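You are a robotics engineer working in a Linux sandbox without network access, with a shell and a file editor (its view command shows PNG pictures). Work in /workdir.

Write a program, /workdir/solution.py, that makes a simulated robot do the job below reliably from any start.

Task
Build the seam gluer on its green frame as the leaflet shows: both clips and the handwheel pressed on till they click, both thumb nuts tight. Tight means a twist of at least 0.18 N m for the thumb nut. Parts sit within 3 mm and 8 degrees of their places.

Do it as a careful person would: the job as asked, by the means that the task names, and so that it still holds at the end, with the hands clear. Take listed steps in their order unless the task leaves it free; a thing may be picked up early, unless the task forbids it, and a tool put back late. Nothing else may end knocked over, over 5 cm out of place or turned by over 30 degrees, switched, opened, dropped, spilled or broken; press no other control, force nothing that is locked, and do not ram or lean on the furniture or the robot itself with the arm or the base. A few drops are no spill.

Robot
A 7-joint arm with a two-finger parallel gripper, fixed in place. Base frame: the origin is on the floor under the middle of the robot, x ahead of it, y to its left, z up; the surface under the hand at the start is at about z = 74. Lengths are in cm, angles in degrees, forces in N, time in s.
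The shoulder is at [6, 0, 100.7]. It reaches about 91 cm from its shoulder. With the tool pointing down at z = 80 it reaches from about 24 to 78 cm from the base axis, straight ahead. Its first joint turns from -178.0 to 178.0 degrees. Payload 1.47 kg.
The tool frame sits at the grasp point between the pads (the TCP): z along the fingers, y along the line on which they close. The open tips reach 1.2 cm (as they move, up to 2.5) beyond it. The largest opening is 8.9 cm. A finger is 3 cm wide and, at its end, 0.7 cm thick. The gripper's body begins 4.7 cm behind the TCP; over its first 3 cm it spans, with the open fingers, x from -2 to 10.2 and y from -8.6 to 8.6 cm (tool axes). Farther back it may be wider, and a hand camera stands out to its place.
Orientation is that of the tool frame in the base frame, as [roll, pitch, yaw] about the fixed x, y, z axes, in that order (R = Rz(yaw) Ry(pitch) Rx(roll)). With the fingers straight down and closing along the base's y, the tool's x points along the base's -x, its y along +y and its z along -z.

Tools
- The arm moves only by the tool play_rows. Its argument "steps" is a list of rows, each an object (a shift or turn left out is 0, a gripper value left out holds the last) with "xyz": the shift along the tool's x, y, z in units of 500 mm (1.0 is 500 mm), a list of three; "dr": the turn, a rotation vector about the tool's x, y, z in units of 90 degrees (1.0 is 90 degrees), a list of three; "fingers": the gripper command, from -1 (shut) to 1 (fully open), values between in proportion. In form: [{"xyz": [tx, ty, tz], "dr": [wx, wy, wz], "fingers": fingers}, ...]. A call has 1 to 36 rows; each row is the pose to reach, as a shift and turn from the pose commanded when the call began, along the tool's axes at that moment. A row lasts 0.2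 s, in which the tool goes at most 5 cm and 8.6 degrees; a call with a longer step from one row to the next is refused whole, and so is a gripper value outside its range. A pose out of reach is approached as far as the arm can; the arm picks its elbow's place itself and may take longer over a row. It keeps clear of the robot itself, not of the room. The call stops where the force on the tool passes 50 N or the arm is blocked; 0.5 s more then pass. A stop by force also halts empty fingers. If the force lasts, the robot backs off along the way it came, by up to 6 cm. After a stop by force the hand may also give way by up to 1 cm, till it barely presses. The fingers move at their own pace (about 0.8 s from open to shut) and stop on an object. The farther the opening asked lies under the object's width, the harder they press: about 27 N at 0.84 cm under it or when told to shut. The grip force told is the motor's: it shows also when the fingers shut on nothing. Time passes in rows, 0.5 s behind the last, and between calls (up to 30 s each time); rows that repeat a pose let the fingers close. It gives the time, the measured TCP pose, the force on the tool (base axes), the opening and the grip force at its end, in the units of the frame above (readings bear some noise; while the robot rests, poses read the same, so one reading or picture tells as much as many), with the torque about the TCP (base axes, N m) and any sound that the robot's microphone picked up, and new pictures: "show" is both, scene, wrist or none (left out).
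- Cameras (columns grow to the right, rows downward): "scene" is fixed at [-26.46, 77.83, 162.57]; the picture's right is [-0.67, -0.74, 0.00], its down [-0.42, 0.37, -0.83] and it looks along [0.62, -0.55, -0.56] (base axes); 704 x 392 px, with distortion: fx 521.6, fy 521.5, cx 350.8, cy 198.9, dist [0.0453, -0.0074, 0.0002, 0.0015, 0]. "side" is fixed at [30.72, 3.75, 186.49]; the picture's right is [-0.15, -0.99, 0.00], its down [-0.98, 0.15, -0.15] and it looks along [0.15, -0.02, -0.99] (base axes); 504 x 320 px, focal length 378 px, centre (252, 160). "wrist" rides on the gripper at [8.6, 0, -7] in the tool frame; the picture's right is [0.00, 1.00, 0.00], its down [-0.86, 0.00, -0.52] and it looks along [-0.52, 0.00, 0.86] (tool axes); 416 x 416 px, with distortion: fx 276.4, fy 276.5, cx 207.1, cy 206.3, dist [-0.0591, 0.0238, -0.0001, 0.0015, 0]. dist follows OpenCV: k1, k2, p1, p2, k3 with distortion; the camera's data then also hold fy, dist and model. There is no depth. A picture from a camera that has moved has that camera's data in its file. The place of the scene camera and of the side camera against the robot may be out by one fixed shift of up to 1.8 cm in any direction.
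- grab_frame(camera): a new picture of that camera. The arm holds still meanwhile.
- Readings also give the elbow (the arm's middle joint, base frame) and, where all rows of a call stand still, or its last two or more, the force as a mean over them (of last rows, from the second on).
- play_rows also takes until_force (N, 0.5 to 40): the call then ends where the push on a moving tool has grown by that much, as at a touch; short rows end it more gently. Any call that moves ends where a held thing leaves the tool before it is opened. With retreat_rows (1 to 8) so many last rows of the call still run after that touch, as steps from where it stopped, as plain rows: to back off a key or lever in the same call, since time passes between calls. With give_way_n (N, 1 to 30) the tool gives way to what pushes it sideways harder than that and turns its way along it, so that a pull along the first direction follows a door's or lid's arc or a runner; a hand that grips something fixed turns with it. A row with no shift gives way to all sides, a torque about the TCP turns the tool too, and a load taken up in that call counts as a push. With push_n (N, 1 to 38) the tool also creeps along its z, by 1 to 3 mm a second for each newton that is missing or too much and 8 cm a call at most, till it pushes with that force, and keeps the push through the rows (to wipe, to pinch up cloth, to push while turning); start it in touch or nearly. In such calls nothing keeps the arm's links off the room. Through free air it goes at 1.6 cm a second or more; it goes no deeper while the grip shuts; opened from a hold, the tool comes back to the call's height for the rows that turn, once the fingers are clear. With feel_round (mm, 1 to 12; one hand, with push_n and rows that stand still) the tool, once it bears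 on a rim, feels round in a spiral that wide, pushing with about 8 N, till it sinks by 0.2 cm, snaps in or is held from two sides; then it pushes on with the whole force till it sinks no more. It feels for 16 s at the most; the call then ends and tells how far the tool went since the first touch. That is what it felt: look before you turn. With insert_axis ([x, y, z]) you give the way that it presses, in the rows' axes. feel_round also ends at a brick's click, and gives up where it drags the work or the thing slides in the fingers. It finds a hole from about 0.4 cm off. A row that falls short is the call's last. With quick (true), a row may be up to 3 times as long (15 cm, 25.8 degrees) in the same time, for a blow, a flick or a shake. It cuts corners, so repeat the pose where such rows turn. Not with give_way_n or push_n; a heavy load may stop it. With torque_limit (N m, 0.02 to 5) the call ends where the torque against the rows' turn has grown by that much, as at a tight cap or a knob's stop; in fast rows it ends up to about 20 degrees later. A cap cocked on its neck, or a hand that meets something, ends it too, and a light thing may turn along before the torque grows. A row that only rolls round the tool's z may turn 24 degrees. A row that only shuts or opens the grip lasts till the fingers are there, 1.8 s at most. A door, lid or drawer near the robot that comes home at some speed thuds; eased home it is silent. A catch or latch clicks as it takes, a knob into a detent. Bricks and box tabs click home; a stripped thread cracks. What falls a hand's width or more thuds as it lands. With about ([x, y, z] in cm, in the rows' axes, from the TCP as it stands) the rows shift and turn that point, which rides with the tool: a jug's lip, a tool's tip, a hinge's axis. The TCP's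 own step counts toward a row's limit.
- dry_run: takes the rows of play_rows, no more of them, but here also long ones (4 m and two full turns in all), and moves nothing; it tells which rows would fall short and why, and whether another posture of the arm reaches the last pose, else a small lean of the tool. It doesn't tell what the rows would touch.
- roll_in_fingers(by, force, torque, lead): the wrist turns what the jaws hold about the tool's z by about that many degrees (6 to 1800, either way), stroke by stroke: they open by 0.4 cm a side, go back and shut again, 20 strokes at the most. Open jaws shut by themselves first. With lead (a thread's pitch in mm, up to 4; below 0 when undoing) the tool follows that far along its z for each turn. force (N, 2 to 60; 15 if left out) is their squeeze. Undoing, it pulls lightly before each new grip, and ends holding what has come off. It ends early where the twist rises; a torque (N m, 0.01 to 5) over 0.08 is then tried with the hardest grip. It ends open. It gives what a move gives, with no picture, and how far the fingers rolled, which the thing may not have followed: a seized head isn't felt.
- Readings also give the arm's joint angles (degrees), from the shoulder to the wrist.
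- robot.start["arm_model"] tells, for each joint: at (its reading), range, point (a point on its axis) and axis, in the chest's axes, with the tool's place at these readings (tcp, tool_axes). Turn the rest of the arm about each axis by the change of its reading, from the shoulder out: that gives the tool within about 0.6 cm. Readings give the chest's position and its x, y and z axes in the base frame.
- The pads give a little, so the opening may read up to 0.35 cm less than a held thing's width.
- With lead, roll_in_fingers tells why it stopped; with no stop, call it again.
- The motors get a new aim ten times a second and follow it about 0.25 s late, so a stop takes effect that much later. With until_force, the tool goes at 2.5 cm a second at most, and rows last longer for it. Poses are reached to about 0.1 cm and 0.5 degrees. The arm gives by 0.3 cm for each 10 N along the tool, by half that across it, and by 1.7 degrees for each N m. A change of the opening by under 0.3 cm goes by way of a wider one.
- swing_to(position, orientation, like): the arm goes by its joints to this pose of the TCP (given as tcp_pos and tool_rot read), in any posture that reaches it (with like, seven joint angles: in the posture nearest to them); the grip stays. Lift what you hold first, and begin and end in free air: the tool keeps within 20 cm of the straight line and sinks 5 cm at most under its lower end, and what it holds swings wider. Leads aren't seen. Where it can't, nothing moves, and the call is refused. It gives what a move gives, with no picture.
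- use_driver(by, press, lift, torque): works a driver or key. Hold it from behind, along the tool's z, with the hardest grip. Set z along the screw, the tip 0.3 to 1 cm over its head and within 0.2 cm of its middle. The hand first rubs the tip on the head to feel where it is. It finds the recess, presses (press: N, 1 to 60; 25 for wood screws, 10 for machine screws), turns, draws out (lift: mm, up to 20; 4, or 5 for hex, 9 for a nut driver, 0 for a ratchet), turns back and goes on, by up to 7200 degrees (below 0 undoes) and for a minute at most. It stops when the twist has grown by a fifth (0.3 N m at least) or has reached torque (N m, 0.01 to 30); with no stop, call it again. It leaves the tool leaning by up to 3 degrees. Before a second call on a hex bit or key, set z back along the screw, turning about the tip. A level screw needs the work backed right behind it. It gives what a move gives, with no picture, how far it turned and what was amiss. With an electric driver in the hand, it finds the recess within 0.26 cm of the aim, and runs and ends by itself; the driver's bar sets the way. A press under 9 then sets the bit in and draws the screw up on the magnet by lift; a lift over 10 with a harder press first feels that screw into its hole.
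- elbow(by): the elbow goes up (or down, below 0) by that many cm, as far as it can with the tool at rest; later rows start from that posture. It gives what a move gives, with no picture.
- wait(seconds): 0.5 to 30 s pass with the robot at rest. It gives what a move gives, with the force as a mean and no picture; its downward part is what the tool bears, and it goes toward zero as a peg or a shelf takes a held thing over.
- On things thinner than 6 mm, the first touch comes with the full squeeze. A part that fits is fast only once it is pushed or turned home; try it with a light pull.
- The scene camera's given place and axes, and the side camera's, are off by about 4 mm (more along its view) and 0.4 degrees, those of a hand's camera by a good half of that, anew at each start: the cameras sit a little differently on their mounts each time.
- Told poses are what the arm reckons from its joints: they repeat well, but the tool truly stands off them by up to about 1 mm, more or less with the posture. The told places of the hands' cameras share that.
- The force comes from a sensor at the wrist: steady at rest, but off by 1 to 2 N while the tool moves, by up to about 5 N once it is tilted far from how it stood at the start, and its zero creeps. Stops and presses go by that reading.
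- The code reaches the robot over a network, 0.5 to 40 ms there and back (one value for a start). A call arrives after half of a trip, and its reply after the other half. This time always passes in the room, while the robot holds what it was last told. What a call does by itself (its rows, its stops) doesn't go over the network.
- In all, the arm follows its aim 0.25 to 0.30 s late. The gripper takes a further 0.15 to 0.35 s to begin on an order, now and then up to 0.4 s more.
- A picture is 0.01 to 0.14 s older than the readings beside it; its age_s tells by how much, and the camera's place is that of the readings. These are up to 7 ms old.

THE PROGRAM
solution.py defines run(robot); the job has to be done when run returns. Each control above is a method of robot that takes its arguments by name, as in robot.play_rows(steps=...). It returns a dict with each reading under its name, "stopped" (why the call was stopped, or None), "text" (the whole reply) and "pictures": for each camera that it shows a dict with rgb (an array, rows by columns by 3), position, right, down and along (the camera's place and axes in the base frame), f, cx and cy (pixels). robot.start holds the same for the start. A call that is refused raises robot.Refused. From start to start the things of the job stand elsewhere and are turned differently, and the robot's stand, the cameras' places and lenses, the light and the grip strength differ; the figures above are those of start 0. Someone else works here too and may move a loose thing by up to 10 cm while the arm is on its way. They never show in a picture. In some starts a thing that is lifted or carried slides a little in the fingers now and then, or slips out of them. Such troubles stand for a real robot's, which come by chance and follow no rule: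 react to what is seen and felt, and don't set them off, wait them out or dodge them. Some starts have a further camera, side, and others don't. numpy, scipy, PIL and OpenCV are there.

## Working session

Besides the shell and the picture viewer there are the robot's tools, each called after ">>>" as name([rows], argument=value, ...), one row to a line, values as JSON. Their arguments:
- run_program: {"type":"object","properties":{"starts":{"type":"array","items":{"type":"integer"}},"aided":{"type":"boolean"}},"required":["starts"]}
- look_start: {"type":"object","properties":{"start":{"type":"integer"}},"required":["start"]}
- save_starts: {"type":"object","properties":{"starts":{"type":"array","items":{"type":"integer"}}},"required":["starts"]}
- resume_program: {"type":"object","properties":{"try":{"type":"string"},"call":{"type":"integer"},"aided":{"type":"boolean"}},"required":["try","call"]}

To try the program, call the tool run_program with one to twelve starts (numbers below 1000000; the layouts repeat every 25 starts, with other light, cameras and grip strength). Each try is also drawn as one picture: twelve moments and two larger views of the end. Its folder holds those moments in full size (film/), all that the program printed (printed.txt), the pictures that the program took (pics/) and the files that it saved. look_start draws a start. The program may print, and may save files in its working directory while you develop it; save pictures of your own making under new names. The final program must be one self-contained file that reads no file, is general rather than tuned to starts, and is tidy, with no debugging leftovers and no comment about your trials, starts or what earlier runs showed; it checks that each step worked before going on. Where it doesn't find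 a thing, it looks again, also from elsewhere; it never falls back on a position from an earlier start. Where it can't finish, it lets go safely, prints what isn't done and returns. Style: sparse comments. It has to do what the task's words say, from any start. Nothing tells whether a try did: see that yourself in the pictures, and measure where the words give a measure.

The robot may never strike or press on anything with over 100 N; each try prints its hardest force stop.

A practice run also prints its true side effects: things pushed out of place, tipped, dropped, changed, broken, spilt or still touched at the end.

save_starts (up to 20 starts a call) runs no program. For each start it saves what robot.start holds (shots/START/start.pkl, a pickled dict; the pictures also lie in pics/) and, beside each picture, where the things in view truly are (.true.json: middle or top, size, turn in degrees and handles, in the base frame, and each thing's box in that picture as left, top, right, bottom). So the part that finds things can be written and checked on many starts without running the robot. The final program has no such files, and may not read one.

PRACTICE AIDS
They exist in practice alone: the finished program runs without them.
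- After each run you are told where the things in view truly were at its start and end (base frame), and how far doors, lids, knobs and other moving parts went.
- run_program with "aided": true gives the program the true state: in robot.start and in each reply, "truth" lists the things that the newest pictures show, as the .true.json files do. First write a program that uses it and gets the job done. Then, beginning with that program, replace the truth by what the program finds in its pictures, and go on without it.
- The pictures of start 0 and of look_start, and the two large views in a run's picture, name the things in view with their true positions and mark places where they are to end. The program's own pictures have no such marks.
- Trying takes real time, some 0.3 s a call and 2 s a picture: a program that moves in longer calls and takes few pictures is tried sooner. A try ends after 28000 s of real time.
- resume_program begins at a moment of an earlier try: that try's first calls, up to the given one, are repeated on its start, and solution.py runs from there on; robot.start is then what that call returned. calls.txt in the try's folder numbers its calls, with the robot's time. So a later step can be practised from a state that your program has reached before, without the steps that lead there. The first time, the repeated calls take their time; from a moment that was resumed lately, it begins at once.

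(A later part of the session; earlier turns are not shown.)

```bash
cd /workdir; cat src/i_work.py
```

```text
# ---------------------------------------------------------------- the job

# The leaflet's steps: the part, its seats in the frame's axes, the height where it first meets anything,
# and how far above its seat it may be let go where the fingers have no room.
STEPS = (
    (PAN, [(0, 0, 1.0)], 7.4, 0.3),
    (LOW, [(0, -7.42, 4.0), (0, 7.42, 4.0)], 12.6, 1.0),
    (STEEL, [(0, 0, 5.8)], 13.0, 0.2),
    (ROD, [(2.78, 0, 6.6)], 13.0, 1.9),
    (TALL, [(0, -7.42, 5.83), (0, 7.42, 5.83)], 12.6, 0.3),
    (RUBBER, [(0, 0, 9.6)], 13.0, 0.2),
    (BLOCK, [(0, -7.42, 9.67), (0, 7.42, 9.67)], 12.6, 0.3),
    (CLIP, [(0, -7.42, 11.83), (0, 7.42, 11.83)], 12.6, 0.0),
    (WHEEL, [(0, -9.9, 5.8)], 5.8, 0.0),
    (PLATE, [(6.2, 0, 7.0)], 8.2, 0.7),
    (FEED, [(-5.52, 0, 7.4)], 10.6, 2.7),
    (GUIDE, [(-5.52, -4.4, 8.0), (-5.52, 4.4, 8.0)], 10.6, 0.2),
    (NUT, [(-6.92, -4.4, 10.05), (-6.92, 4.4, 10.05)], 10.6, 0.0),
)
THREAD, PITCH, TWIST = 0.85, 0.1, 0.25
LATCHING, PATIENCE = (CLIP, WHEEL), 18


class Job:
    def __init__(self, robot):
        self.arm, self.scene = Arm(robot), Scene(74.0)
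        self.held = self.grip = self.width = None
        self.clues, self.lies, self.regrips = [], {}, 0
        self.dice = np.random.default_rng(0)
        self.undone = [(kind, seat, *rest) for kind, seats, *rest in STEPS for seat in seats]

    # Moving and looking

    def room(self, *but):
        return Room(self.scene, self.held, *but)

    def travel(self, goal, opening=None):
        start, room, hanging = self.arm.aim, self.room(), 4.0
        widths = set(np.linspace(self.arm.width, self.arm.width if opening is None else opening, 3))
        if self.held:
            hanging = max(hanging, apply(inv(self.grip), self.held.kind.shape.wire)[:, 2].max())
        elif all(room.tightness(line(start, goal, 2.0), width, 1.5) < np.inf for width in widths):
            return self.arm.move(goal, opening=opening)
        if opening is None or opening < self.arm.width:
            return self.arm.move(room.aloft(start, hanging), room.aloft(goal, hanging), goal, opening=opening)
        self.arm.move(room.aloft(start, hanging))
        self.arm.move(room.aloft(goal, hanging), goal, opening=opening)

    def views_from(self, poses):
        views = []
        for T in poses:
            if not self.scene.frame:
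                self.arm.move(T, opening=FULL_OPENING)
            elif self.room().tightness([T], FULL_OPENING, 1.0) < np.inf:
                self.travel(T, FULL_OPENING)
            else:
                continue
            views.append(self.arm.look())
        return views

    def flats(self, views):
        return [Flat(v, v.on_level([[v.c[0], 0.8 * v.c[1]]], self.scene.table)[0], min(42, 1.25 * (v.camera[2, 3] - self.scene.table)))
                for v in views]

    def sweep(self, turned):
        z = self.scene.table
        near = [tool(around(45, a + turned, z + 28), a + turned) for a in (-50, -27, -2, 22, 46)]
        far = [tool(around(60, a + turned, z + 24.5), a + turned, 31) for a in (52, 36, 18, -2, -24)]
        return self.views_from(near + far)

    def comb(self, views=()):
        """Pictures that, with these, show each spot of the kit's patch twice."""
        scene, room, P = self.scene, self.room(), self.scene.patch()
        poses = [tool(around(r, a, scene.table + z), a + side, lean)
                 for r, a, z, side, lean in self.dice.uniform((34, -65, 21, -130, 0), (72, 65, 28, 130, 48), (900, 5))]
        poses = [T for T in poses if -31 < (inv(scene.frame.T) @ T)[1, 3] < 42 and room.tightness([T], FULL_OPENING, 1.5) < np.inf]
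        sights = np.array([scene.shown_well(P, scene.first_views[0].moved(T)) for T in poses])
        wanted, chosen = 2 - sum((scene.shown_well(P, view) for view in views), np.zeros(len(P))), []
        while (gain := sights @ np.maximum(wanted, 0) ** 2).max() > 9:
            chosen.append(poses[gain.argmax()])
            wanted -= sights[gain.argmax()]
            sights[gain.argmax()] = False
        return self.views_from(sorted(chosen, key=lambda T: heading(T[:3, 3] - SHOULDER)))

    def find_frame(self):
        """Finds the frame, and by it the camera's exact seat on the hand. Gives the pictures taken."""
        scene, views = self.scene, []
        self.arm.call("swing_to", position=[50, 0, 108], orientation=[180, 0, 0], like=[0, 0, 0, 97, 0, 88, 0])
        for turned, least in ((0, 0.18), (8, 0.14), (-8, 0.1)):
            views += self.sweep(turned)
            found = scene.search(FRAME, self.flats(views), scene.usual_rests(FRAME), tries=4)
            if found and found[0].score > least:
                break
        else:
            raise Mishap("the frame isn't in sight")
        T = pose(found[0].T[:3, 3]) @ turn(EZ, heading(found[0].T[:3, 0]))
        scene.things = [Thing(FRAME, T)]
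        scene.frame = scene.things[0]
        scene.find_borders(self.flats(views))
        views += self.views_from([T @ turn(EZ, yaw) @ tool((out, 0, z), 0, lean) for yaw, lean, out, z in (
            (-90, 0, 9, 20), (-45, 20, 0, 19), (0, 0, 9, 20), (0, 25, -2, 20), (45, -10, 8, 22), (90, 0, 9, 20))])
        showing = [v for v in views if v.shows(apply(T, [FRAME.middle]), margin=30).all()]
        fingers = finger_shape(self.arm.width)
        scene.frame.T, self.arm.correction = calibrate(FRAME.shape, T, showing, fingers, *find_fingers(fingers, views))
        scene.table = scene.frame.T[2, 3]
        for view in views:
            view.camera = view.camera @ self.arm.correction
        return views

    def survey(self):
        scene = self.scene
        views = scene.first_views = self.find_frame()
        for least in (0.55, 0.5, 0.35):
            if least > 0.35:
                views += self.comb(views)
                flats = self.flats(views)
                scene.find_borders(flats)
            scene.take_stock(flats, least)
            scene.add_holders(views)
            if not any(scene.lacks(kind) for kind in PARTS):
                break
        scene.first_spots = [t.middle for t in scene.things if t.loose]

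    def views_of(self, spot, turns):
        """Pictures of a spot from above, with the camera toward each of these sides."""
        radius, azimuth = np.linalg.norm((spot - SHOULDER)[:2]), heading(spot - SHOULDER)
        height = max(spot[2] + 12, self.scene.table + 19.5)
        if radius > 68:
            return self.views_from([tool(around(62, azimuth + a / 8, height + 2), azimuth + a / 3, 28) for a in turns])
        poses = [tool((*spot[:2], height), azimuth + a) @ shift(2.5) for a in turns]
        return self.views_from([self.room().aloft(T) for T in poses])

    def look_for(self, kind):
        """Looks where there are clues, then everywhere, till a loose part of this kind is found."""
        scene, expected = self.scene, self.lies.get(kind, 0)
        stands = [(t.middle + 4 * EZ, (-140, -70, 0, 70, 140)) for t in scene.things if t.kind in (FRAME, RACK)]
        looks = [(spot, (-70, 0, 70)) for spot in self.clues] + [(None, ()), *stands, (None, ())]
        self.clues, seen, checked = [], [], []
        for spot, turns in looks:
            views = self.comb() if spot is None else self.views_of(spot, turns)
            scene.recheck(views)
            for guess in scene.find_stray(kind, self.flats(views), expected, spot)[:2] if views else ():
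                if guess.score > 0.25 and all(np.linalg.norm(guess.middle - spot) > 2.5 for spot in checked):
                    checked.append(guess.middle)
                    close = self.views_of(guess.middle, (-100, -35, 35, 100)) or views
                    seen = apart(seen + scene.find_stray(kind, self.flats(close), expected, guess.middle))
                    if seen and seen[0].score > 0.52:
                        return scene.things.append(seen[0])
        if not seen or seen[0].score < 0.28:
            raise Mishap(f"no {kind.name} is in sight", 6)
        scene.things.append(seen[0])

    def lose(self, thing, fallen=False, clues=None):
        """Notes that a part has to be looked for."""
        self.scene.things.remove(thing)
        self.lies[thing.kind] = None if fallen else lie(thing.kind, thing.T)
        self.clues = clues or [thing.middle]

    # Taking

    def plan(self, thing, place):
        room = self.room(thing)
        direct = lie(thing.kind, thing.T) == 0 and choose_plan(room, thing, place, 9.0 if self.regrips < 2 else 25.0)
        return direct or choose_plan(room, thing, Spare(room, thing), 99.0) or choose_plan(room, thing, place, 25.0)

    def approach(self, thing, place):
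        """Goes above the thing and makes sure where it lies. Gives the plan for taking it, or None."""
        arm, plan = self.arm, self.plan(thing, place)
        for _ in range(4):
            if plan:
                self.travel(plan.hover, max(plan.opening, 5.5))
            views = [arm.look()] if plan else self.views_of(thing.middle, (-60, 0, 60))
            seen = self.scene.confirm(thing, views)
            if not seen:
                self.lose(thing)
                raise Mishap(f"the {thing.kind.name} isn't where it was")
            thing.T = seen.T
            self.scene.refine_near(thing, views)
            plan = self.plan(thing, place)
            if not plan or (gap(arm.pose, plan.hover) < 1.6 and angle(arm.pose, plan.at) < 17):
                return plan
        self.travel(plan.hover, plan.opening)
        return plan

    def rescue(self, thing):
        """Gets a part that can't be taken to a better spot: pinched anyhow, or drawn with the fingertips on top of it."""
        arm, way = self.arm, choose_rescue(self.room(thing), thing)
        if not way:
            self.lose(thing, fallen=True)
            raise Mishap(f"there is no way to take the {thing.kind.name}", 4)
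        at, opening, by = way
        self.scene.shunned.append(at)
        self.travel(raised(at, HOVER), opening)
        above = arm.probe(raised(at, 1.0), 6, 0.5)
        if above and opening:
            arm.probe(at, 5, 0.2)
            arm.fingers(0)
            if by is None and arm.width > 0.5:
                if self.draw_out(thing, inv(thing.T) @ arm.pose, raised(at, HOVER)):
                    return self.set_down()
            elif arm.width > 0.5:
                arm.rise(0.15)
                arm.probe(pose(by) @ arm.aim, 14, 0.5)
            arm.fingers(opening)
        elif above and not arm.probe(raised(at, -0.6), 3, 0.1):
            end = pose(by) @ raised(arm.pose, -0.35)
            arm.rise(-0.35, step=0.1)
            arm.probe(end, 14, 0.5)
        thing.T = shift(*(arm.pose - at)[:2, 3]) @ thing.T
        self.lose(thing)
        arm.rise(HOVER)

    def take(self, thing, plan):
        arm, up = self.arm, unit((plan.hover - plan.at)[:3, 3])
        arm.move(plan.hover, opening=plan.opening)
        if arm.probe(pose(up) @ plan.at, 6, 0.5):
            arm.probe(plan.at, 5, 0.2)
        if gap(arm.pose, plan.at) < 0.3:
            arm.fingers(0)
            if -0.45 < arm.width - plan.width < 0.25 and self.draw_out(thing, plan.grip @ inv(plan.at) @ arm.pose, plan.hover):
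                return
            arm.fingers(plan.opening)
        self.scene.shunned.append(plan.at)
        thing.misses += 1
        arm.move(pose(HOVER * up) @ arm.aim, step=1.5)
        raise Mishap(f"the grip on the {thing.kind.name} failed")

    def draw_out(self, thing, grip, goal):
        """Lifts a gripped part, gently if it is lodged. Gives whether it came free; if not, it is put back."""
        arm, start = self.arm, self.arm.aim
        self.held, self.grip, self.width = thing, grip, arm.width
        if not self.scene.lodged(thing):
            arm.move(goal, step=1.5)
        elif not arm.follow(line(start, goal, 0.4), until_force=14, give_way_n=4):
            self.check_hold()
            arm.probe(start, 6, 0.4)
            self.held = None
        return self.held is not None

    def check_hold(self):
        if abs(self.arm.width - self.width) > 0.4:
            raise Mishap(f"the {self.held.kind.name} slipped")

    def see_held(self, view):
        """Corrects the grip. The part is taken to have slid or turned between the pads only on clear signs."""
        shape, start = self.held.kind.shape, view.hand @ inv(self.grip)
        others, R = self.scene.near(start[:3, 3], 12, self.held), view.hand[:3, :3]
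        level = np.c_[unit(np.cross(R[:, 1], EZ)), R[:, 1], EZ]
        firm = np.kron(np.eye(2), level) @ np.diag([0.2, 0.03, 0.005, *np.radians([0.1, 0.05, 0.3])])
        loose = np.kron(np.eye(2), R) @ np.diag([0.4, 0.04, 0.4, *np.radians([0.5, 6, 0.5])])
        T, share = polish(shape, fit(shape, start, [view], firm, others, (7, 5, 3, 2, 1.5))[0], [view], firm, others)
        guesses = [nudge(start, np.r_[R @ [dx, 0, dz], np.radians(tip) * R[:, 1]]) for dx, dz, tip in (
            (0, 0, 0), (0, 0.5, 0), (0.6, 0, 0), (-0.6, 0, 0), (0, 0, 14), (0, 0, -14), (0, 1, 0), (0, 0, 30), (0, 0, -30))]
        slid = best_fit(fit(shape, guess, [view], loose, others, (9, 5, 3, 2, 1.5, 1.5)) for guess in guesses)[0]
        slid, slid_share = polish(shape, slid, [view], loose, others)
        if slid_share > max(1.2 * share, share + 0.12, 0.38):
            self.grip = inv(slid) @ view.hand
        elif share > 0.33:
            self.grip = inv(nudge(T, np.r_[(start - T)[:3, 3] * (0.5 if gap(start, T) < 0.2 else 0), 0, 0, 0])) @ view.hand
        elif self.held.kind not in LATCHING and self.regrips < 2:
            self.width, self.regrips = None, self.regrips + 1
            raise Mishap(f"the {self.held.kind.name} doesn't hang as it was taken")

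    # Putting

    def line_up(self, plan):
        """Brings the held part to where its way into the place begins. Gives the tool's last pose, and the drop."""
        arm, place, goal = self.arm, plan.place, plan.goal
        self.travel(place.lookout @ goal @ self.grip)
        for _ in range(3):
            self.check_hold()
            self.see_held(arm.look())
            goal = place.kind.nearest_twin(goal, arm.pose @ inv(self.grip))
            at = goal @ self.grip
            cost, drop = place.rate(self.room(), at, plan.width)
            if cost == np.inf and (gap(at, plan.goal @ plan.grip) > 0.6 or angle(at, plan.goal @ plan.grip) > 5):
                raise Mishap(f"the {place.kind.name} has slid too far")
            if gap(arm.pose, place.lookout @ at) < 0.4 and angle(arm.pose, at) < 3:
                break
            arm.move(place.lookout @ at)
        arm.move(*([raised(place.start @ at, place.lookout[2, 3])] if place.kind is WHEEL else []), place.start @ at)
        return at, drop if cost < np.inf else plan.drop

    def insert(self, goal, way):
        """Feeds the held part along way, feeling for the opening if it meets a rim. Gives whether it got there."""
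        arm = self.arm
        for at_rim in (False, True):
            if at_rim:
                arm.feel(way)
            if (goal - arm.pose)[:3, 3] @ way > 0:
                arm.probe(pose(0.1 * way) @ goal, 7, 0.25)
            self.check_hold()
            if (goal - arm.pose)[:3, 3] @ way < 0.3:
                return True
        return False

    def press(self, at, way):
        """Pushes the held part home, harder and harder. Gives whether it clicked."""
        arm = self.arm
        arm.heard["snap"] = 0
        if self.insert(pose(-0.55 * way) @ at, way):
            for beyond in (0.6, 1.2, 1.8):
                if not arm.heard["snap"]:
                    arm.probe(pose(beyond * way) @ at, 25, 0.12)
        return arm.heard["snap"] > 0

    def put(self, plan):
        arm, place = self.arm, plan.place
        for _ in range(3):
            at, drop = self.line_up(plan)
            free = arm.force
            if isinstance(place, Seat) and place.kind in LATCHING:
                home = self.press(at, place.way)
            else:
                home = self.insert(raised(at, drop), place.way)
            arm.ease(place.way, free)
            if home:
                return self.let_go(at @ inv(self.grip), max(place.lead - drop, HOVER))
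            self.check_hold()
            arm.move(place.start @ at, step=1.0)
        raise Mishap(f"the {place.kind.name} doesn't go in")

    def let_go(self, T, rise):
        self.arm.fingers(self.arm.width + 0.55)
        self.held.T, self.held = T, None
        self.arm.rise(rise)

    def set_down(self):
        """Puts the held part on a free patch of the table, however it hangs in the fingers."""
        arm, room, thing = self.arm, self.room(), self.held
        spare = Spare(room, thing)
        cost, drop, goal = spare.best(room, Grip(self.grip, arm.width))
        unsure = cost == np.inf or not self.width or abs(arm.width - self.width) > 0.4
        at = raised(goal, drop) @ self.grip if cost < np.inf else raised(tool(spare.T[:3, 3], 0), fingertip(arm.width))
        self.travel(raised(at, 14 if unsure else 10))
        free = arm.force
        arm.probe(raised(at, -0.3), 4, 0.25)
        arm.ease(-EZ, free)
        self.let_go(arm.pose @ inv(self.grip), HOVER)
        self.lose(thing, unsure)

    def recover(self):
        """Gets the hand into free air and empties it. Notes where a lost part may have fallen."""
        arm, thing = self.arm, self.held
        height = self.scene.table + 19.5 - arm.aim[2, 3]
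        if height > 0.5:
            arm.follow(line(arm.aim, raised(arm.aim, min(height, HOVER + 5)), 1.2))
        if thing and arm.width > 0.3:
            self.set_down()
        elif thing:
            here, back = arm.pose[:3, 3], (thing.middle - arm.pose[:3, 3]) * [1, 1, 0]
            steps = np.linspace(0, 1, int(np.linalg.norm(back) / 16) + 2)
            self.lose(thing, True, [np.r_[(here + back * s)[:2], self.scene.table + 9.5] for s in (steps[1:] + steps[:-1]) / 2])
            self.held = None

    # Finishing

    def inspect(self, thing):
        """Gives whether the part sits where it was put; if not, its pose is corrected."""
        views = [self.arm.look()]
        if self.scene.astray(thing, views) is not None:
            views += self.views_of(thing.middle, (-60, 60))
            T = self.scene.astray(thing, views)
            hangs = T is not None and np.linalg.norm((T - thing.T)[:2, 3]) < 0.4
            if hangs and thing.kind in (LOW, TALL, BLOCK, PLATE, FEED, GUIDE):
                self.tamp(thing, 10)
                T = self.scene.astray(thing, self.views_of(thing.middle, (-60, 0, 60)))
            if T is not None:
                thing.T = T
                return False
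        return True

    def tamp(self, thing, force):
        """Presses a part into its place with the shut fingers."""
        arm, room, yaw = self.arm, self.room(thing), heading(self.scene.frame.T[:3, 0])
        way, spot, turns = -EZ, np.r_[thing.middle[:2], apply(thing.T, thing.kind.shape.wire)[:, 2].max()], (0, 90, -90)
        if thing.kind is WHEEL:
            way, spot, turns = thing.T[:3, 1], thing.middle - 2.55 * thing.T[:3, 1] - 0.5 * EZ, (-90,)
        at = max((raised(tool(spot, yaw + a), fingertip(0)) for a in turns), key=lambda T: room.clearance(T, 0))
        start = pose(-1.2 * way) @ at
        self.travel(raised(start, HOVER), 0)
        if arm.probe(start, force, 0.3):
            arm.probe(pose(force / STIFFNESS * way) @ at, force, 0.15)
        arm.move(pose(-1.2 * way) @ arm.pose, raised(start, HOVER), step=1.0)

    def mind_latches(self):
        """A latch pops as it comes loose. They are all pressed again till a snap has answered each pop."""
        heard = self.arm.heard
        heard["snap"] = 0
        for thing in 2 * [t for t in self.scene.things if t.kind in LATCHING and not t.loose]:
            if heard["pop"] > heard["snap"]:
                self.tamp(thing, 20)
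        if heard["pop"] > heard["snap"]:
            print("A clip or the handwheel may be loose.")
        heard.clear()

    def tighten(self, nut):
        """Runs the nut down its stud. Gives whether the twist was reached after a fair number of turns."""
        arm, rolled, tight = self.arm, 0.0, False
        nut.T = raised(nut.T, -THREAD)
        spot = apply(nut.T, [0, 0, 0.65 + fingertip(2.6)])
        at = tool(spot, heading(spot - SHOULDER))
        self.travel(raised(at, HOVER), 3.6)
        arm.probe(at, 5, 0.3)
        for _ in range(9):
            arm.call("roll_in_fingers", by=720, lead=10 * PITCH, torque=TWIST)
            rolled += float(re.search(r"fingers rolled: (-?[\d.]+)", arm.reply["text"])[1])
            stop = arm.reply["stopped"] or ""
            tight = "torque" in stop and rolled > 0.4 * 360 * THREAD / PITCH
            if tight or "hold nothing" in stop:
                break
            if "torque" in stop:
                arm.call("roll_in_fingers", by=-180)
            arm.move(pose(spot, arm.aim[:3, :3]), opening=3.6)
        arm.rise(HOVER)
        return tight

    def attempt(self, place):
        """Takes a part to its place, or to where it can be taken better. Gives whether it is seated."""
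        kind, scene = place.kind, self.scene
        if not scene.loose(kind) or self.clues:
            self.look_for(kind)
        thing = min(scene.loose(kind), key=lambda t: t.misses + 0.01 * gap(t.T, place.T))
        plan = self.approach(thing, place)
        if not plan or thing.misses > 2:
            self.rescue(thing)
            return False
        turned = lie(kind, thing.T) != 0 or scene.lodged(thing)
        self.take(thing, plan)
        self.put(plan)
        if plan.place is not place:
            self.regrips, thing.misses = self.regrips + 1, 0
            if turned:
                self.lose(thing)
            return False
        fast = kind is not NUT or self.tighten(thing)
        if kind not in LATCHING and not (self.inspect(thing) and fast):
            raise Mishap(f"the {kind.name} doesn't sit right")
        thing.loose = False
        return True

    def mount(self, kind, seat, mouth, drop):
        place = Seat(kind, self.scene.frame.T @ shift(*seat), mouth + 1.0 - seat[2], drop)
        self.regrips, self.scene.shunned = 0, []
        patience = PATIENCE
        while patience > 0:
            try:
                if patience < PATIENCE:
                    self.recover()
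                if self.attempt(place):
                    return
                patience -= 1
            except Mishap as mishap:
                print(f"{mishap}; trying again")
                patience -= mishap.weight
        raise Mishap(f"the {kind.name} couldn't be seated")

    def build(self):
        self.survey()
        while self.undone:
            self.mount(*self.undone[0])
            self.mind_latches()
            self.undone.pop(0)


def run(robot):
    job = Job(robot)
    try:
        job.build()
    except Mishap as mishap:
        print(f"Stopped: {mishap}. Not done:", ", ".join(kind.name for kind, *_ in job.undone))
    try:
        job.recover()
        job.arm.rise(max(job.scene.table + 27 - job.arm.aim[2, 3], 0))
    except Mishap as mishap:
        print(f"The hand couldn't be drawn back: {mishap}")
```

```bash
cd /workdir; cat src/h_plan.py
```

```text
# ---------------------------------------------------------------- choosing a grip

RESTS = [np.eye(4), turn(EX, 90), turn(EX, -90), turn(EY, 90), turn(EY, -90), turn(EX, 180)]
LEANS = (0, 6, -6, 13, -13, 22, -22, 30, -30, 38, -38, 45, -45, 52, 60, 68)
HOVER, SPARE_DROP, HOME = 7.0, 0.8, np.array([50.0, 0.0])
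Plan = collections.namedtuple("Plan", "cost at hover grip width opening place goal drop")


class Grip:
    """T is the tool's pose in the part's axes."""

    def __init__(self, T, width, cost=0.0):
        self.T, self.width, self.cost = T, width, cost


def lie(kind, T):
    """The number of the rest in which the part most nearly lies."""
    ups = np.array([(T @ S)[2, :3] for S in kind.twins])
    if kind.round is not None:
        ups = ups * np.eye(3)[kind.round]
        ups[:, 3 - kind.round] = np.sqrt(abs(1 - ups[:, kind.round] ** 2))
    return int(np.argmax([(ups @ R[2, :3]).max() - 1e-4 * k for k, R in enumerate(RESTS)]))


def resting(kind, T, rest=None):
    """The same pose named so that it lies most nearly in one of RESTS, and that rest's number."""
    rest = lie(kind, T) if rest is None else rest
    twins = [kind.nearest_twin(T, turn(EZ, yaw) @ RESTS[rest]) for yaw in range(0, 360, 30)]
    return max(twins, key=lambda U: U[2, :3] @ RESTS[rest][2, :3]), rest


def steady_rests(kind):
    """The numbers of the different ways in which it can lie, without those in which it topples easily."""
    sizes = [abs(R[:3, :3] @ kind.size) for R in RESTS]
    return {k for k, size in enumerate(sizes) if lie(kind, RESTS[k]) == k and size[2] < 2.2 * size[:2].min()}


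def toppled(kind, T):
    """The pose in which a part ends that is let go touching the table, or None if it could fall either way."""
    faces = np.diag(T[2, :3])
    if kind.round is not None:
        faces = np.array([faces[kind.round], T[2, :3] - faces[kind.round]])
    weights, P = np.linalg.norm(faces / kind.size, axis=1), apply(T, kind.shape.wire)
    if np.sort(weights)[-2] < 0.5 * weights.max():
        axis, foot = np.cross(T[:3, :3] @ unit(faces[weights.argmax()]), EZ), P[P[:, 2].argmin()]
        return pose(foot) @ turn(unit(axis), np.degrees(np.arcsin(np.linalg.norm(axis)))) @ pose(-foot) @ T


def lean_cost(lean):
    return abs(lean) / 18 + max(abs(lean) - 24, 0) / 7 + max(abs(lean) - 45, 0) ** 2 / 150


@functools.lru_cache(None)
def grips(kind, rest):
    """The ways to hold a part that lies so."""
    found, centre = [], kind.middle * [1, kind.round != 1, 1]
    offsets = (0, -0.6, 0.6, -1.2, 1.2) + (-1.5, 1.5) * (kind is WHEEL or rest > 0)
    spun = kind.round is not None and abs(RESTS[rest][2, kind.round]) > 0.9
    for yaw in range(0, 360, 30 if spun else 90):
        axes = turn(EZ, -yaw) @ RESTS[rest] @ pose(-centre)
        P = apply(axes, kind.shape.cloud)
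        floor, local = P[:, 2].min(), P[abs(P[:, 0]) < 3.2]
        low, high = local[:, 1].min(), local[:, 1].max()
        width, tip = high - low, fingertip(min(high - low, FULL_OPENING))
        faces = local[local[:, 1] < low + 0.06], local[local[:, 1] > high - 0.06]
        top = min(face[:, 2].max() for face in faces)
        bites = np.unique(np.minimum([0.5, 0.7, 0.95, 1.25, 1.6, 2.1], top - floor - 0.14)) if width < 7.5 else ()
        for lean, offset, bite in itertools.product(LEANS if rest else LEANS[:-3], offsets, bites):
            side = 1.55 * np.sin(np.radians(lean))
            T = tool((offset + side, (low + high) / 2, top - bite + abs(side)), 0, lean) @ shift(z=-tip)
            if all(holds(apply(inv(T), face), face[:, 0], tip) for face in faces):
                if room_between(apply(inv(T), P[::3]), hand_boxes(width)[6:]) > 0.3:
                    cost = lean_cost(lean) + 1.3 * abs(offset) + 1.5 * max(1.3 - bite, 0) + 0.3 * max(bite - 1.6, 0)
                    rolls_when_pressed = kind is CLIP and width > 4
                    found.append(Grip(inv(axes) @ T, width, cost + 4 * rolls_when_pressed))
    return found


@functools.lru_cache(None)
def ways_down(kind, grip):
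    """The ways to set a held part on the table: a cost, its pose over the origin, and the lie in which it ends."""
    ways, hand = [], corners(hand_boxes(grip.width + 0.45))
    for lean in LEANS:
        T = tool((0, 0, 0), 0, lean) @ inv(grip.T)
        T = shift(*-apply(T, kind.middle)[:2]) @ kind.lying(T, 0)
        drop = 0.1 - apply(T @ grip.T, hand)[..., 2].min()
        end = toppled(kind, T) if drop < SPARE_DROP else None
        if end is not None:
            ways.append((lean_cost(lean) + angle(end, T) / 3 + 2 * max(drop, 0), T, lie(kind, end)))
    return [way for way in ways if way[2] == 0] or ways


@functools.lru_cache(None)
def righting(kind, rest, steps=2):
    """The cost of getting a part upright from this lie in so many steps, and the best grips to begin with."""
    if rest == 0 or steps == 0:
        return np.inf if rest else 0.0, []
    ways = [(8 + grip.cost + cost + righting(kind, end, steps - 1)[0], grip)
            for grip in grips(kind, rest) for cost, _, end in ways_down(kind, grip) if end != rest]
    least = min((cost for cost, _ in ways), default=np.inf)
    return least, [grip for cost, grip in ways if cost < least + 0.5]


def holds(face, across, tip):
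    """Whether a pad covers this face well, on both sides of the part's middle."""
    inside = np.minimum(1.5 - abs(face[:, 0]), tip - face[:, 2])
    return inside.max() > 0.27 and across[inside > 0].min() < 0.3 and across[inside > 0].max() > -0.3


def room_between(P, boxes):
    """The least distance from points to boxes, up to 2."""
    room = 2.0
    for low, high in boxes:
        Q = P[(P[:, 2] > low[2] - room) & (P[:, 2] < high[2] + room)]
        outside = np.maximum(np.maximum(low - Q, Q - high), 0)
        room = np.sqrt(np.einsum("ij,ij->i", outside, outside).min(initial=room ** 2))
    return room


class Room:
    """What the hand has to keep clear of."""

    def __init__(self, scene, *but):
        self.scene = scene
        self.clouds = [apply(t.T, t.kind.shape.cloud) for t in scene.things if t not in but]
        self.bounds = np.array([(P.min(0) - 2, P.max(0) + 2) for P in self.clouds])
        self.cloud = np.vstack(self.clouds)
        self.tall = cKDTree(self.cloud[self.cloud[:, 2] > scene.table + 3][::4])

    def clearance(self, T, opening):
        boxes = hand_boxes(opening)
        points = apply(T, corners(boxes))
        forearm = wrist(T) + np.outer((0, 5, 10, 15, 20), unit(SHOULDER - wrist(T)))
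        outer = np.vstack([*points, *(points[:4] + points[4:]) / 2, forearm[0] + 6 * np.array([EX, EY, -EY])])
        if outer[:, 2].min() < self.scene.table + 0.03 or self.scene.bordered(outer).any():
            return 0.0
        if self.tall.query(forearm, distance_upper_bound=6)[0].min() < 6:
            return 0.0
        low, high = points.min(0), points.max(0)
        close = np.all((low[:, None] < self.bounds[:, 1]) & (high[:, None] > self.bounds[:, 0]), 2)
        room = 2.0
        for P, which in zip(self.clouds, close.T):
            if which.any():
                room = min(room, room_between(apply(inv(T), P[P[:, 2] > low[which, 2].min() - 2]), boxes[which]))
        return room

    def tightness(self, poses, opening, least=0.08):
        """The cost of passing through these poses."""
        narrowest = np.inf
        for T in poses:
            narrowest = min(narrowest, self.clearance(T, opening))
            if narrowest < least or strain(T) == np.inf:
                return np.inf
        return 3 * max(0.5 - narrowest, 0)

    def failures(self, T):
        """How often about this pose has been tried in vain."""
        return sum(gap(S, T) < 0.9 and angle(S, T) < 25 for S in self.scene.shunned)

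    def aloft(self, T, hanging=4.0):
        """An upright pose above T, from which the hand can turn and travel freely."""
        c = split(T)
        c[2:6] = max(c[2], self.scene.table + 15.5 + hanging), 0, 0, 0
        ring = np.c_[circle(0, 0, 13.5), np.full(16, -2.0)]
        for _ in range(40):
            if np.linalg.norm(wrist(join(c)) - SHOULDER) > 63 or self.scene.bordered(c[:3] + ring).any():
                c[:2] += unit(HOME - c[:2])
        return join(c)

    def way_up(self, T, height, way=EZ):
        poses = [pose(s * way) @ T for s in np.linspace(0, height, int(height / 2.5) + 2)]
        return poses + line(poses[-1], self.aloft(poses[-1]), 5.0)[:-1]

    def ways_out(self, thing, at):
        """Directions along the pads in which a part may be drawn from where it lies, each with a cost."""
        up, P = unit(EZ - at[2, 1] * at[:3, 1]), apply(thing.T, thing.kind.shape.cloud[::4])
        if not self.scene.lodged(thing):
            return [(0.0, up)]
        ways = [way for a in (0, 20, -20, 40, -40, 60, -60) if (way := turn(at[:3, 1], a)[:3, :3] @ up) @ at[:3, 2] < -0.4]
        snags = [np.mean([self.scene.inside(P + s * way, thing) for s in (0.7, 1.5, 2.5, 4, 6)]) for way in ways]
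        return sorted(((150 * snag + 1 - way[2], way) for snag, way in zip(snags, ways) if way[2] > 0.2), key=lambda w: w[0])[:3]


class Place:
    """Where a part is to go. It comes down by lead, and may be let go up to drop above."""

    def __init__(self, kind, T, lead, drop):
        self.kind, self.T, self.lead, self.drop = kind, T, lead, drop
        self.way, self.beyond, self.start, self.lookout = -EZ, 0.0, shift(z=lead), shift(z=lead)

    def rate(self, room, at, width):
        """The cost of putting the part here with the tool at that pose, and the height to let go at."""
        if at[2, 2] > -0.35 or strain(at) == np.inf:
            return np.inf, 0.0
        drops = np.arange(0, self.drop + 0.01, 0.1)
        k = bisect.bisect(drops, 0, key=lambda d: min(room.clearance(raised(at, d), width + w) for w in (0.45, 0)) > 0.08)
        if k == len(drops):
            return np.inf, 0.0
        T = raised(at, drops[k])
        poses = [pose(self.beyond * self.way) @ T, raised(T, 2.5)]
        poses += room.way_up(shift(*self.start[:2, 3]) @ T, self.lookout[2, 3] - drops[k])
        return strain(at) + 2.5 * drops[k] + room.tightness(poses, width + 0.45), drops[k]

    def best(self, room, grip):
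        """The cost, the drop and the part's pose of the best way to put it here."""
        best = np.inf, 0.0, None
        for cost, goal in sorted(self.goals(grip), key=lambda way: way[0] + strain(way[1] @ grip.T)):
            if cost + strain(goal @ grip.T) < best[0]:
                more, drop = self.rate(room, goal @ grip.T, grip.width)
                best = min(best, (cost + more, drop, goal), key=lambda rating: rating[0])
        return best


class Seat(Place):
    """A part's place on the frame. The handwheel goes on from the side."""

    def __init__(self, kind, T, lead, drop):
        super().__init__(kind, T, lead, drop)
        if kind is WHEEL:
            self.way, self.beyond = T[:3, 1], 0.6
            self.start, self.lookout = pose(-2.8 * self.way), pose(10 * EZ - 5.4 * self.way)

    def least(self, grip):
        return 0.0

    def goals(self, grip):
        twins = [turn(EZ, a) for a in range(0, 360, 30)] if self.kind is NUT else self.kind.twins
        return [(0.0, self.T @ S) for S in twins]


class Spare(Place):
    """A free patch of the table, where a part can be put down or turned over, to be taken afresh."""

    def __init__(self, room, thing):
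        kind, scene = thing.kind, room.scene
        spots = np.array([around(r, a, scene.table) for r in range(36, 64, 2) for a in range(-40, 41, 3)])
        free, ring = cKDTree(room.cloud[:, :2]).query(spots[:, :2])[0], np.c_[circle(0, 0, 13), np.ones(16)]
        free *= [not scene.bordered(spot + ring).any() for spot in spots] & ~scene.taken(kind, spots - 5 * EX)
        worth = np.minimum(free, 10 + np.linalg.norm(kind.size) / 3) - 0.02 * np.linalg.norm(spots - thing.middle, axis=1)
        super().__init__(kind, pose(spots[worth.argmax()]), 5.0, SPARE_DROP)

    def ways(self, grip):
        ways = [(cost + min(righting(self.kind, end)[0], 70), T, end) for cost, T, end in ways_down(self.kind, grip)]
        return sorted(ways, key=lambda way: way[0])

    def least(self, grip):
        return min((way[0] for way in self.ways(grip)), default=np.inf)

    def goals(self, grip):
        kind = self.kind
        for cost, T, end in self.ways(grip)[:3]:
            onward = [resting(kind, toppled(kind, T))[0] @ later.T for later in righting(kind, end)[1]]
            for Z in (self.T @ turn(EZ, yaw) for yaw in range(0, 360, 30)):
                rolls_to_edge = kind.round is not None and abs((Z @ T)[1, kind.round]) > 0.5
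                yield cost + 2 * rolls_to_edge + min((strain(Z @ at) for at in onward), default=0), Z @ T


def takes(thing):
    """The grips that suit a part as it lies, each with a cost and the tool's pose."""
    kind = thing.kind
    for rest in sorted({lie(kind, R) for R in RESTS}):
        T = resting(kind, thing.T, rest)[0]
        if T[2, :3] @ RESTS[rest][2, :3] > 0.25:
            for roll, grip in itertools.product((0, -10, 10, -20, 20) if kind.round == 1 and rest == 0 else (0,), grips(kind, rest)):
                at = T @ turn(EY, roll) @ grip.T
                if at[2, 2] < -0.3:
                    yield grip.cost + abs(roll) / 15, at, grip


def choose_plan(room, thing, place, limit):
    """The cheapest way to take the thing and put it at the place, or None."""
    options = [(cost + 4 * room.failures(at), place.least(grip), at, grip) for cost, at, grip in takes(thing)]
    best, rating, patience = None, functools.lru_cache(None)(functools.partial(place.best, room)), 150
    for cost, least, at, grip in sorted(options, key=lambda option: option[0] + option[1]):
        if cost + least >= limit or patience == 0:
            break
        cost += strain(at)
        if cost + least >= limit or room.clearance(at, grip.width) < 0.08:
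            continue
        patience -= best is not None
        more, drop, goal = rating(grip)
        ways = room.ways_out(thing, at) if cost + more < limit else ()
        for (snags, way), (spare, fee) in itertools.product(ways, ((1.5, 0), (0.7, 0.8))):
            opening, total = min(grip.width + spare, FULL_OPENING), cost + more + snags + fee
            if total < limit and (total := total + room.tightness(room.way_up(at, HOVER, way), opening)) < limit:
                limit, best = total, Plan(total, at, pose(HOVER * way) @ at, grip.T, grip.width, opening, place, goal, drop)
    return best


def drags(room, thing):
    """The shifts along the table that would bring a part nearer or into the open, each with a cost."""
    scene, P = room.scene, apply(thing.T, thing.kind.shape.cloud[::3])
    others = cKDTree(room.cloud[room.cloud[:, 2] > scene.table + 0.15, :2])
    ring, lengthwise = np.c_[circle(0, 0, 10), np.full(16, 3.0)], heading(thing.T[:3, thing.kind.size.argmax()])
    for toward, length in itertools.product([*range(0, 360, 20), lengthwise, lengthwise + 180], (5, 9, 13)):
        way = turn(EZ, toward)[:3, 0]
        blocked = any(scene.inside(P + s * way + 0.2 * EZ, thing).mean() > 0.02 for s in range(1, length + 2))
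        end = thing.middle + length * way
        if not blocked and not scene.taken(thing.kind, end[None] - 7 * EX, thing)[0]:
            free = min(np.mean(np.sort(others.query((P + length * way)[:, :2])[0])[:len(P) // 2]), 6)
            far = max(np.linalg.norm((end - SHOULDER)[:2]) - 66, 0) + max(abs(end[1]) - 45, 0)
            yield far - 0.6 * free + 7 * scene.bordered(end + ring).mean() + 0.05 * length, length * way


def pinches(thing, aim):
    """Poses of the open fingers round a spot of a part, however it is turned, each with a cost and the opening."""
    cloud = apply(thing.T, thing.kind.shape.cloud[::2]) - aim
    for yaw in range(0, 360, 15):
        P = apply(turn(EZ, -yaw), cloud)
        P = P[abs(P[:, 0]) < 2.2]
        top, low, high = P[:, 2].max(), P[:, 1].min(), P[:, 1].max()
        bites = np.unique(np.minimum([0.7, 1.2, 2.2], np.ptp(P[:, 2]) - 0.15)) if high - low < 6.5 else ()
        for lean, offset, bite in itertools.product((0, 15, -15, 30, -30, 40, 48, 56), (0, 0.6, 1.2), bites):
            side = 1.55 * np.sin(np.radians(lean))
            if bite > 0.4 + (1.55 * np.cos(np.radians(lean)) + offset - abs(side)) * np.tan(np.radians(abs(lean))):
                T = tool((side - np.sign(lean) * offset, (low + high) / 2, top - bite + abs(side)), 0, lean)
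                cost = abs(lean) / 25 + offset + (high - low) / 3 + max(1.5 - bite, 0)
                yield cost, pose(aim) @ turn(EZ, yaw) @ T @ shift(z=-fingertip(2)), high - low + 0.8


def touches(thing):
    """Poses of the shut fingertips on top of a part, best on its far side lest it tip, each with a cost and the opening."""
    P, azimuth = apply(thing.T, thing.kind.shape.cloud), heading(thing.middle - SHOULDER)
    top = P[P[:, 2] > P[:, 2].max() - 0.1]
    aims = thing.middle + apply(turn(EZ, azimuth), [(0.4, 0, 0), (-0.4, 0, 0), (-0.6, 0.9, 0), (-0.6, -0.9, 0)])
    spots, tips = top[cKDTree(top).query(aims)[1]], list(itertools.product((-1.4, 1.4), (-0.6, 0.6), [fingertip(0)]))
    for k, lean, side, roll in itertools.product(range(4), (0, 15, 25, 33, 40, 45, 50), range(-50, 51, 10), range(0, 360, 30)):
        R = turn(EZ, azimuth + side) @ turn(EY, -lean) @ turn(EZ, roll) @ DOWN
        edge = apply(R, tips)
        T = pose(spots[k] - edge[edge[:, 2] < edge[:, 2].min() + 0.05].mean(0)) @ R
        yield 8 + 1.5 * min(k, 2) + lean / 25 + abs(side) / 90 + abs(roll % 180 - 90) / 90, T, 0.0


def choose_rescue(room, thing):
    """For a part that has no proper grip: the tool's pose, the opening, and the shift to drag it by or None to lift it."""
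    def clear(holds):
        holds = [(cost + strain(T), T, opening) for cost, T, opening in holds if not room.failures(T)]
        holds.sort(key=lambda hold: hold[0])
        holds = (hold for hold in holds if hold[0] < np.inf and room.tightness(room.way_up(hold[1], HOVER), hold[2]) < np.inf)
        return list(itertools.islice(holds, 30))

    holds, length = clear(pinches(thing, thing.middle)), thing.kind.size.max()
    if holds:
        return *min(holds, key=lambda hold: hold[0] + room.tightness([hold[1]], hold[2]))[1:], None
    ends = [thing.middle + s * (length / 2 - 1) * thing.T[:3, thing.kind.size.argmax()] for s in (1, -1)]
    holds = sum((clear(pinches(thing, end)) for end in ends if length > 4), clear(touches(thing)))
    best, limit = None, np.inf
    for (cost, by), (more, T, opening) in sorted(itertools.product(drags(room, thing), holds), key=lambda w: w[0][0] + w[1][0]):
        if cost + more < limit:
            total = cost + more + room.tightness(line(T, pose(by) @ T, 1.5) + room.way_up(pose(by) @ T, HOVER), opening)
            if total < limit:
                limit, best = total, (T, opening, by)
    return best
```

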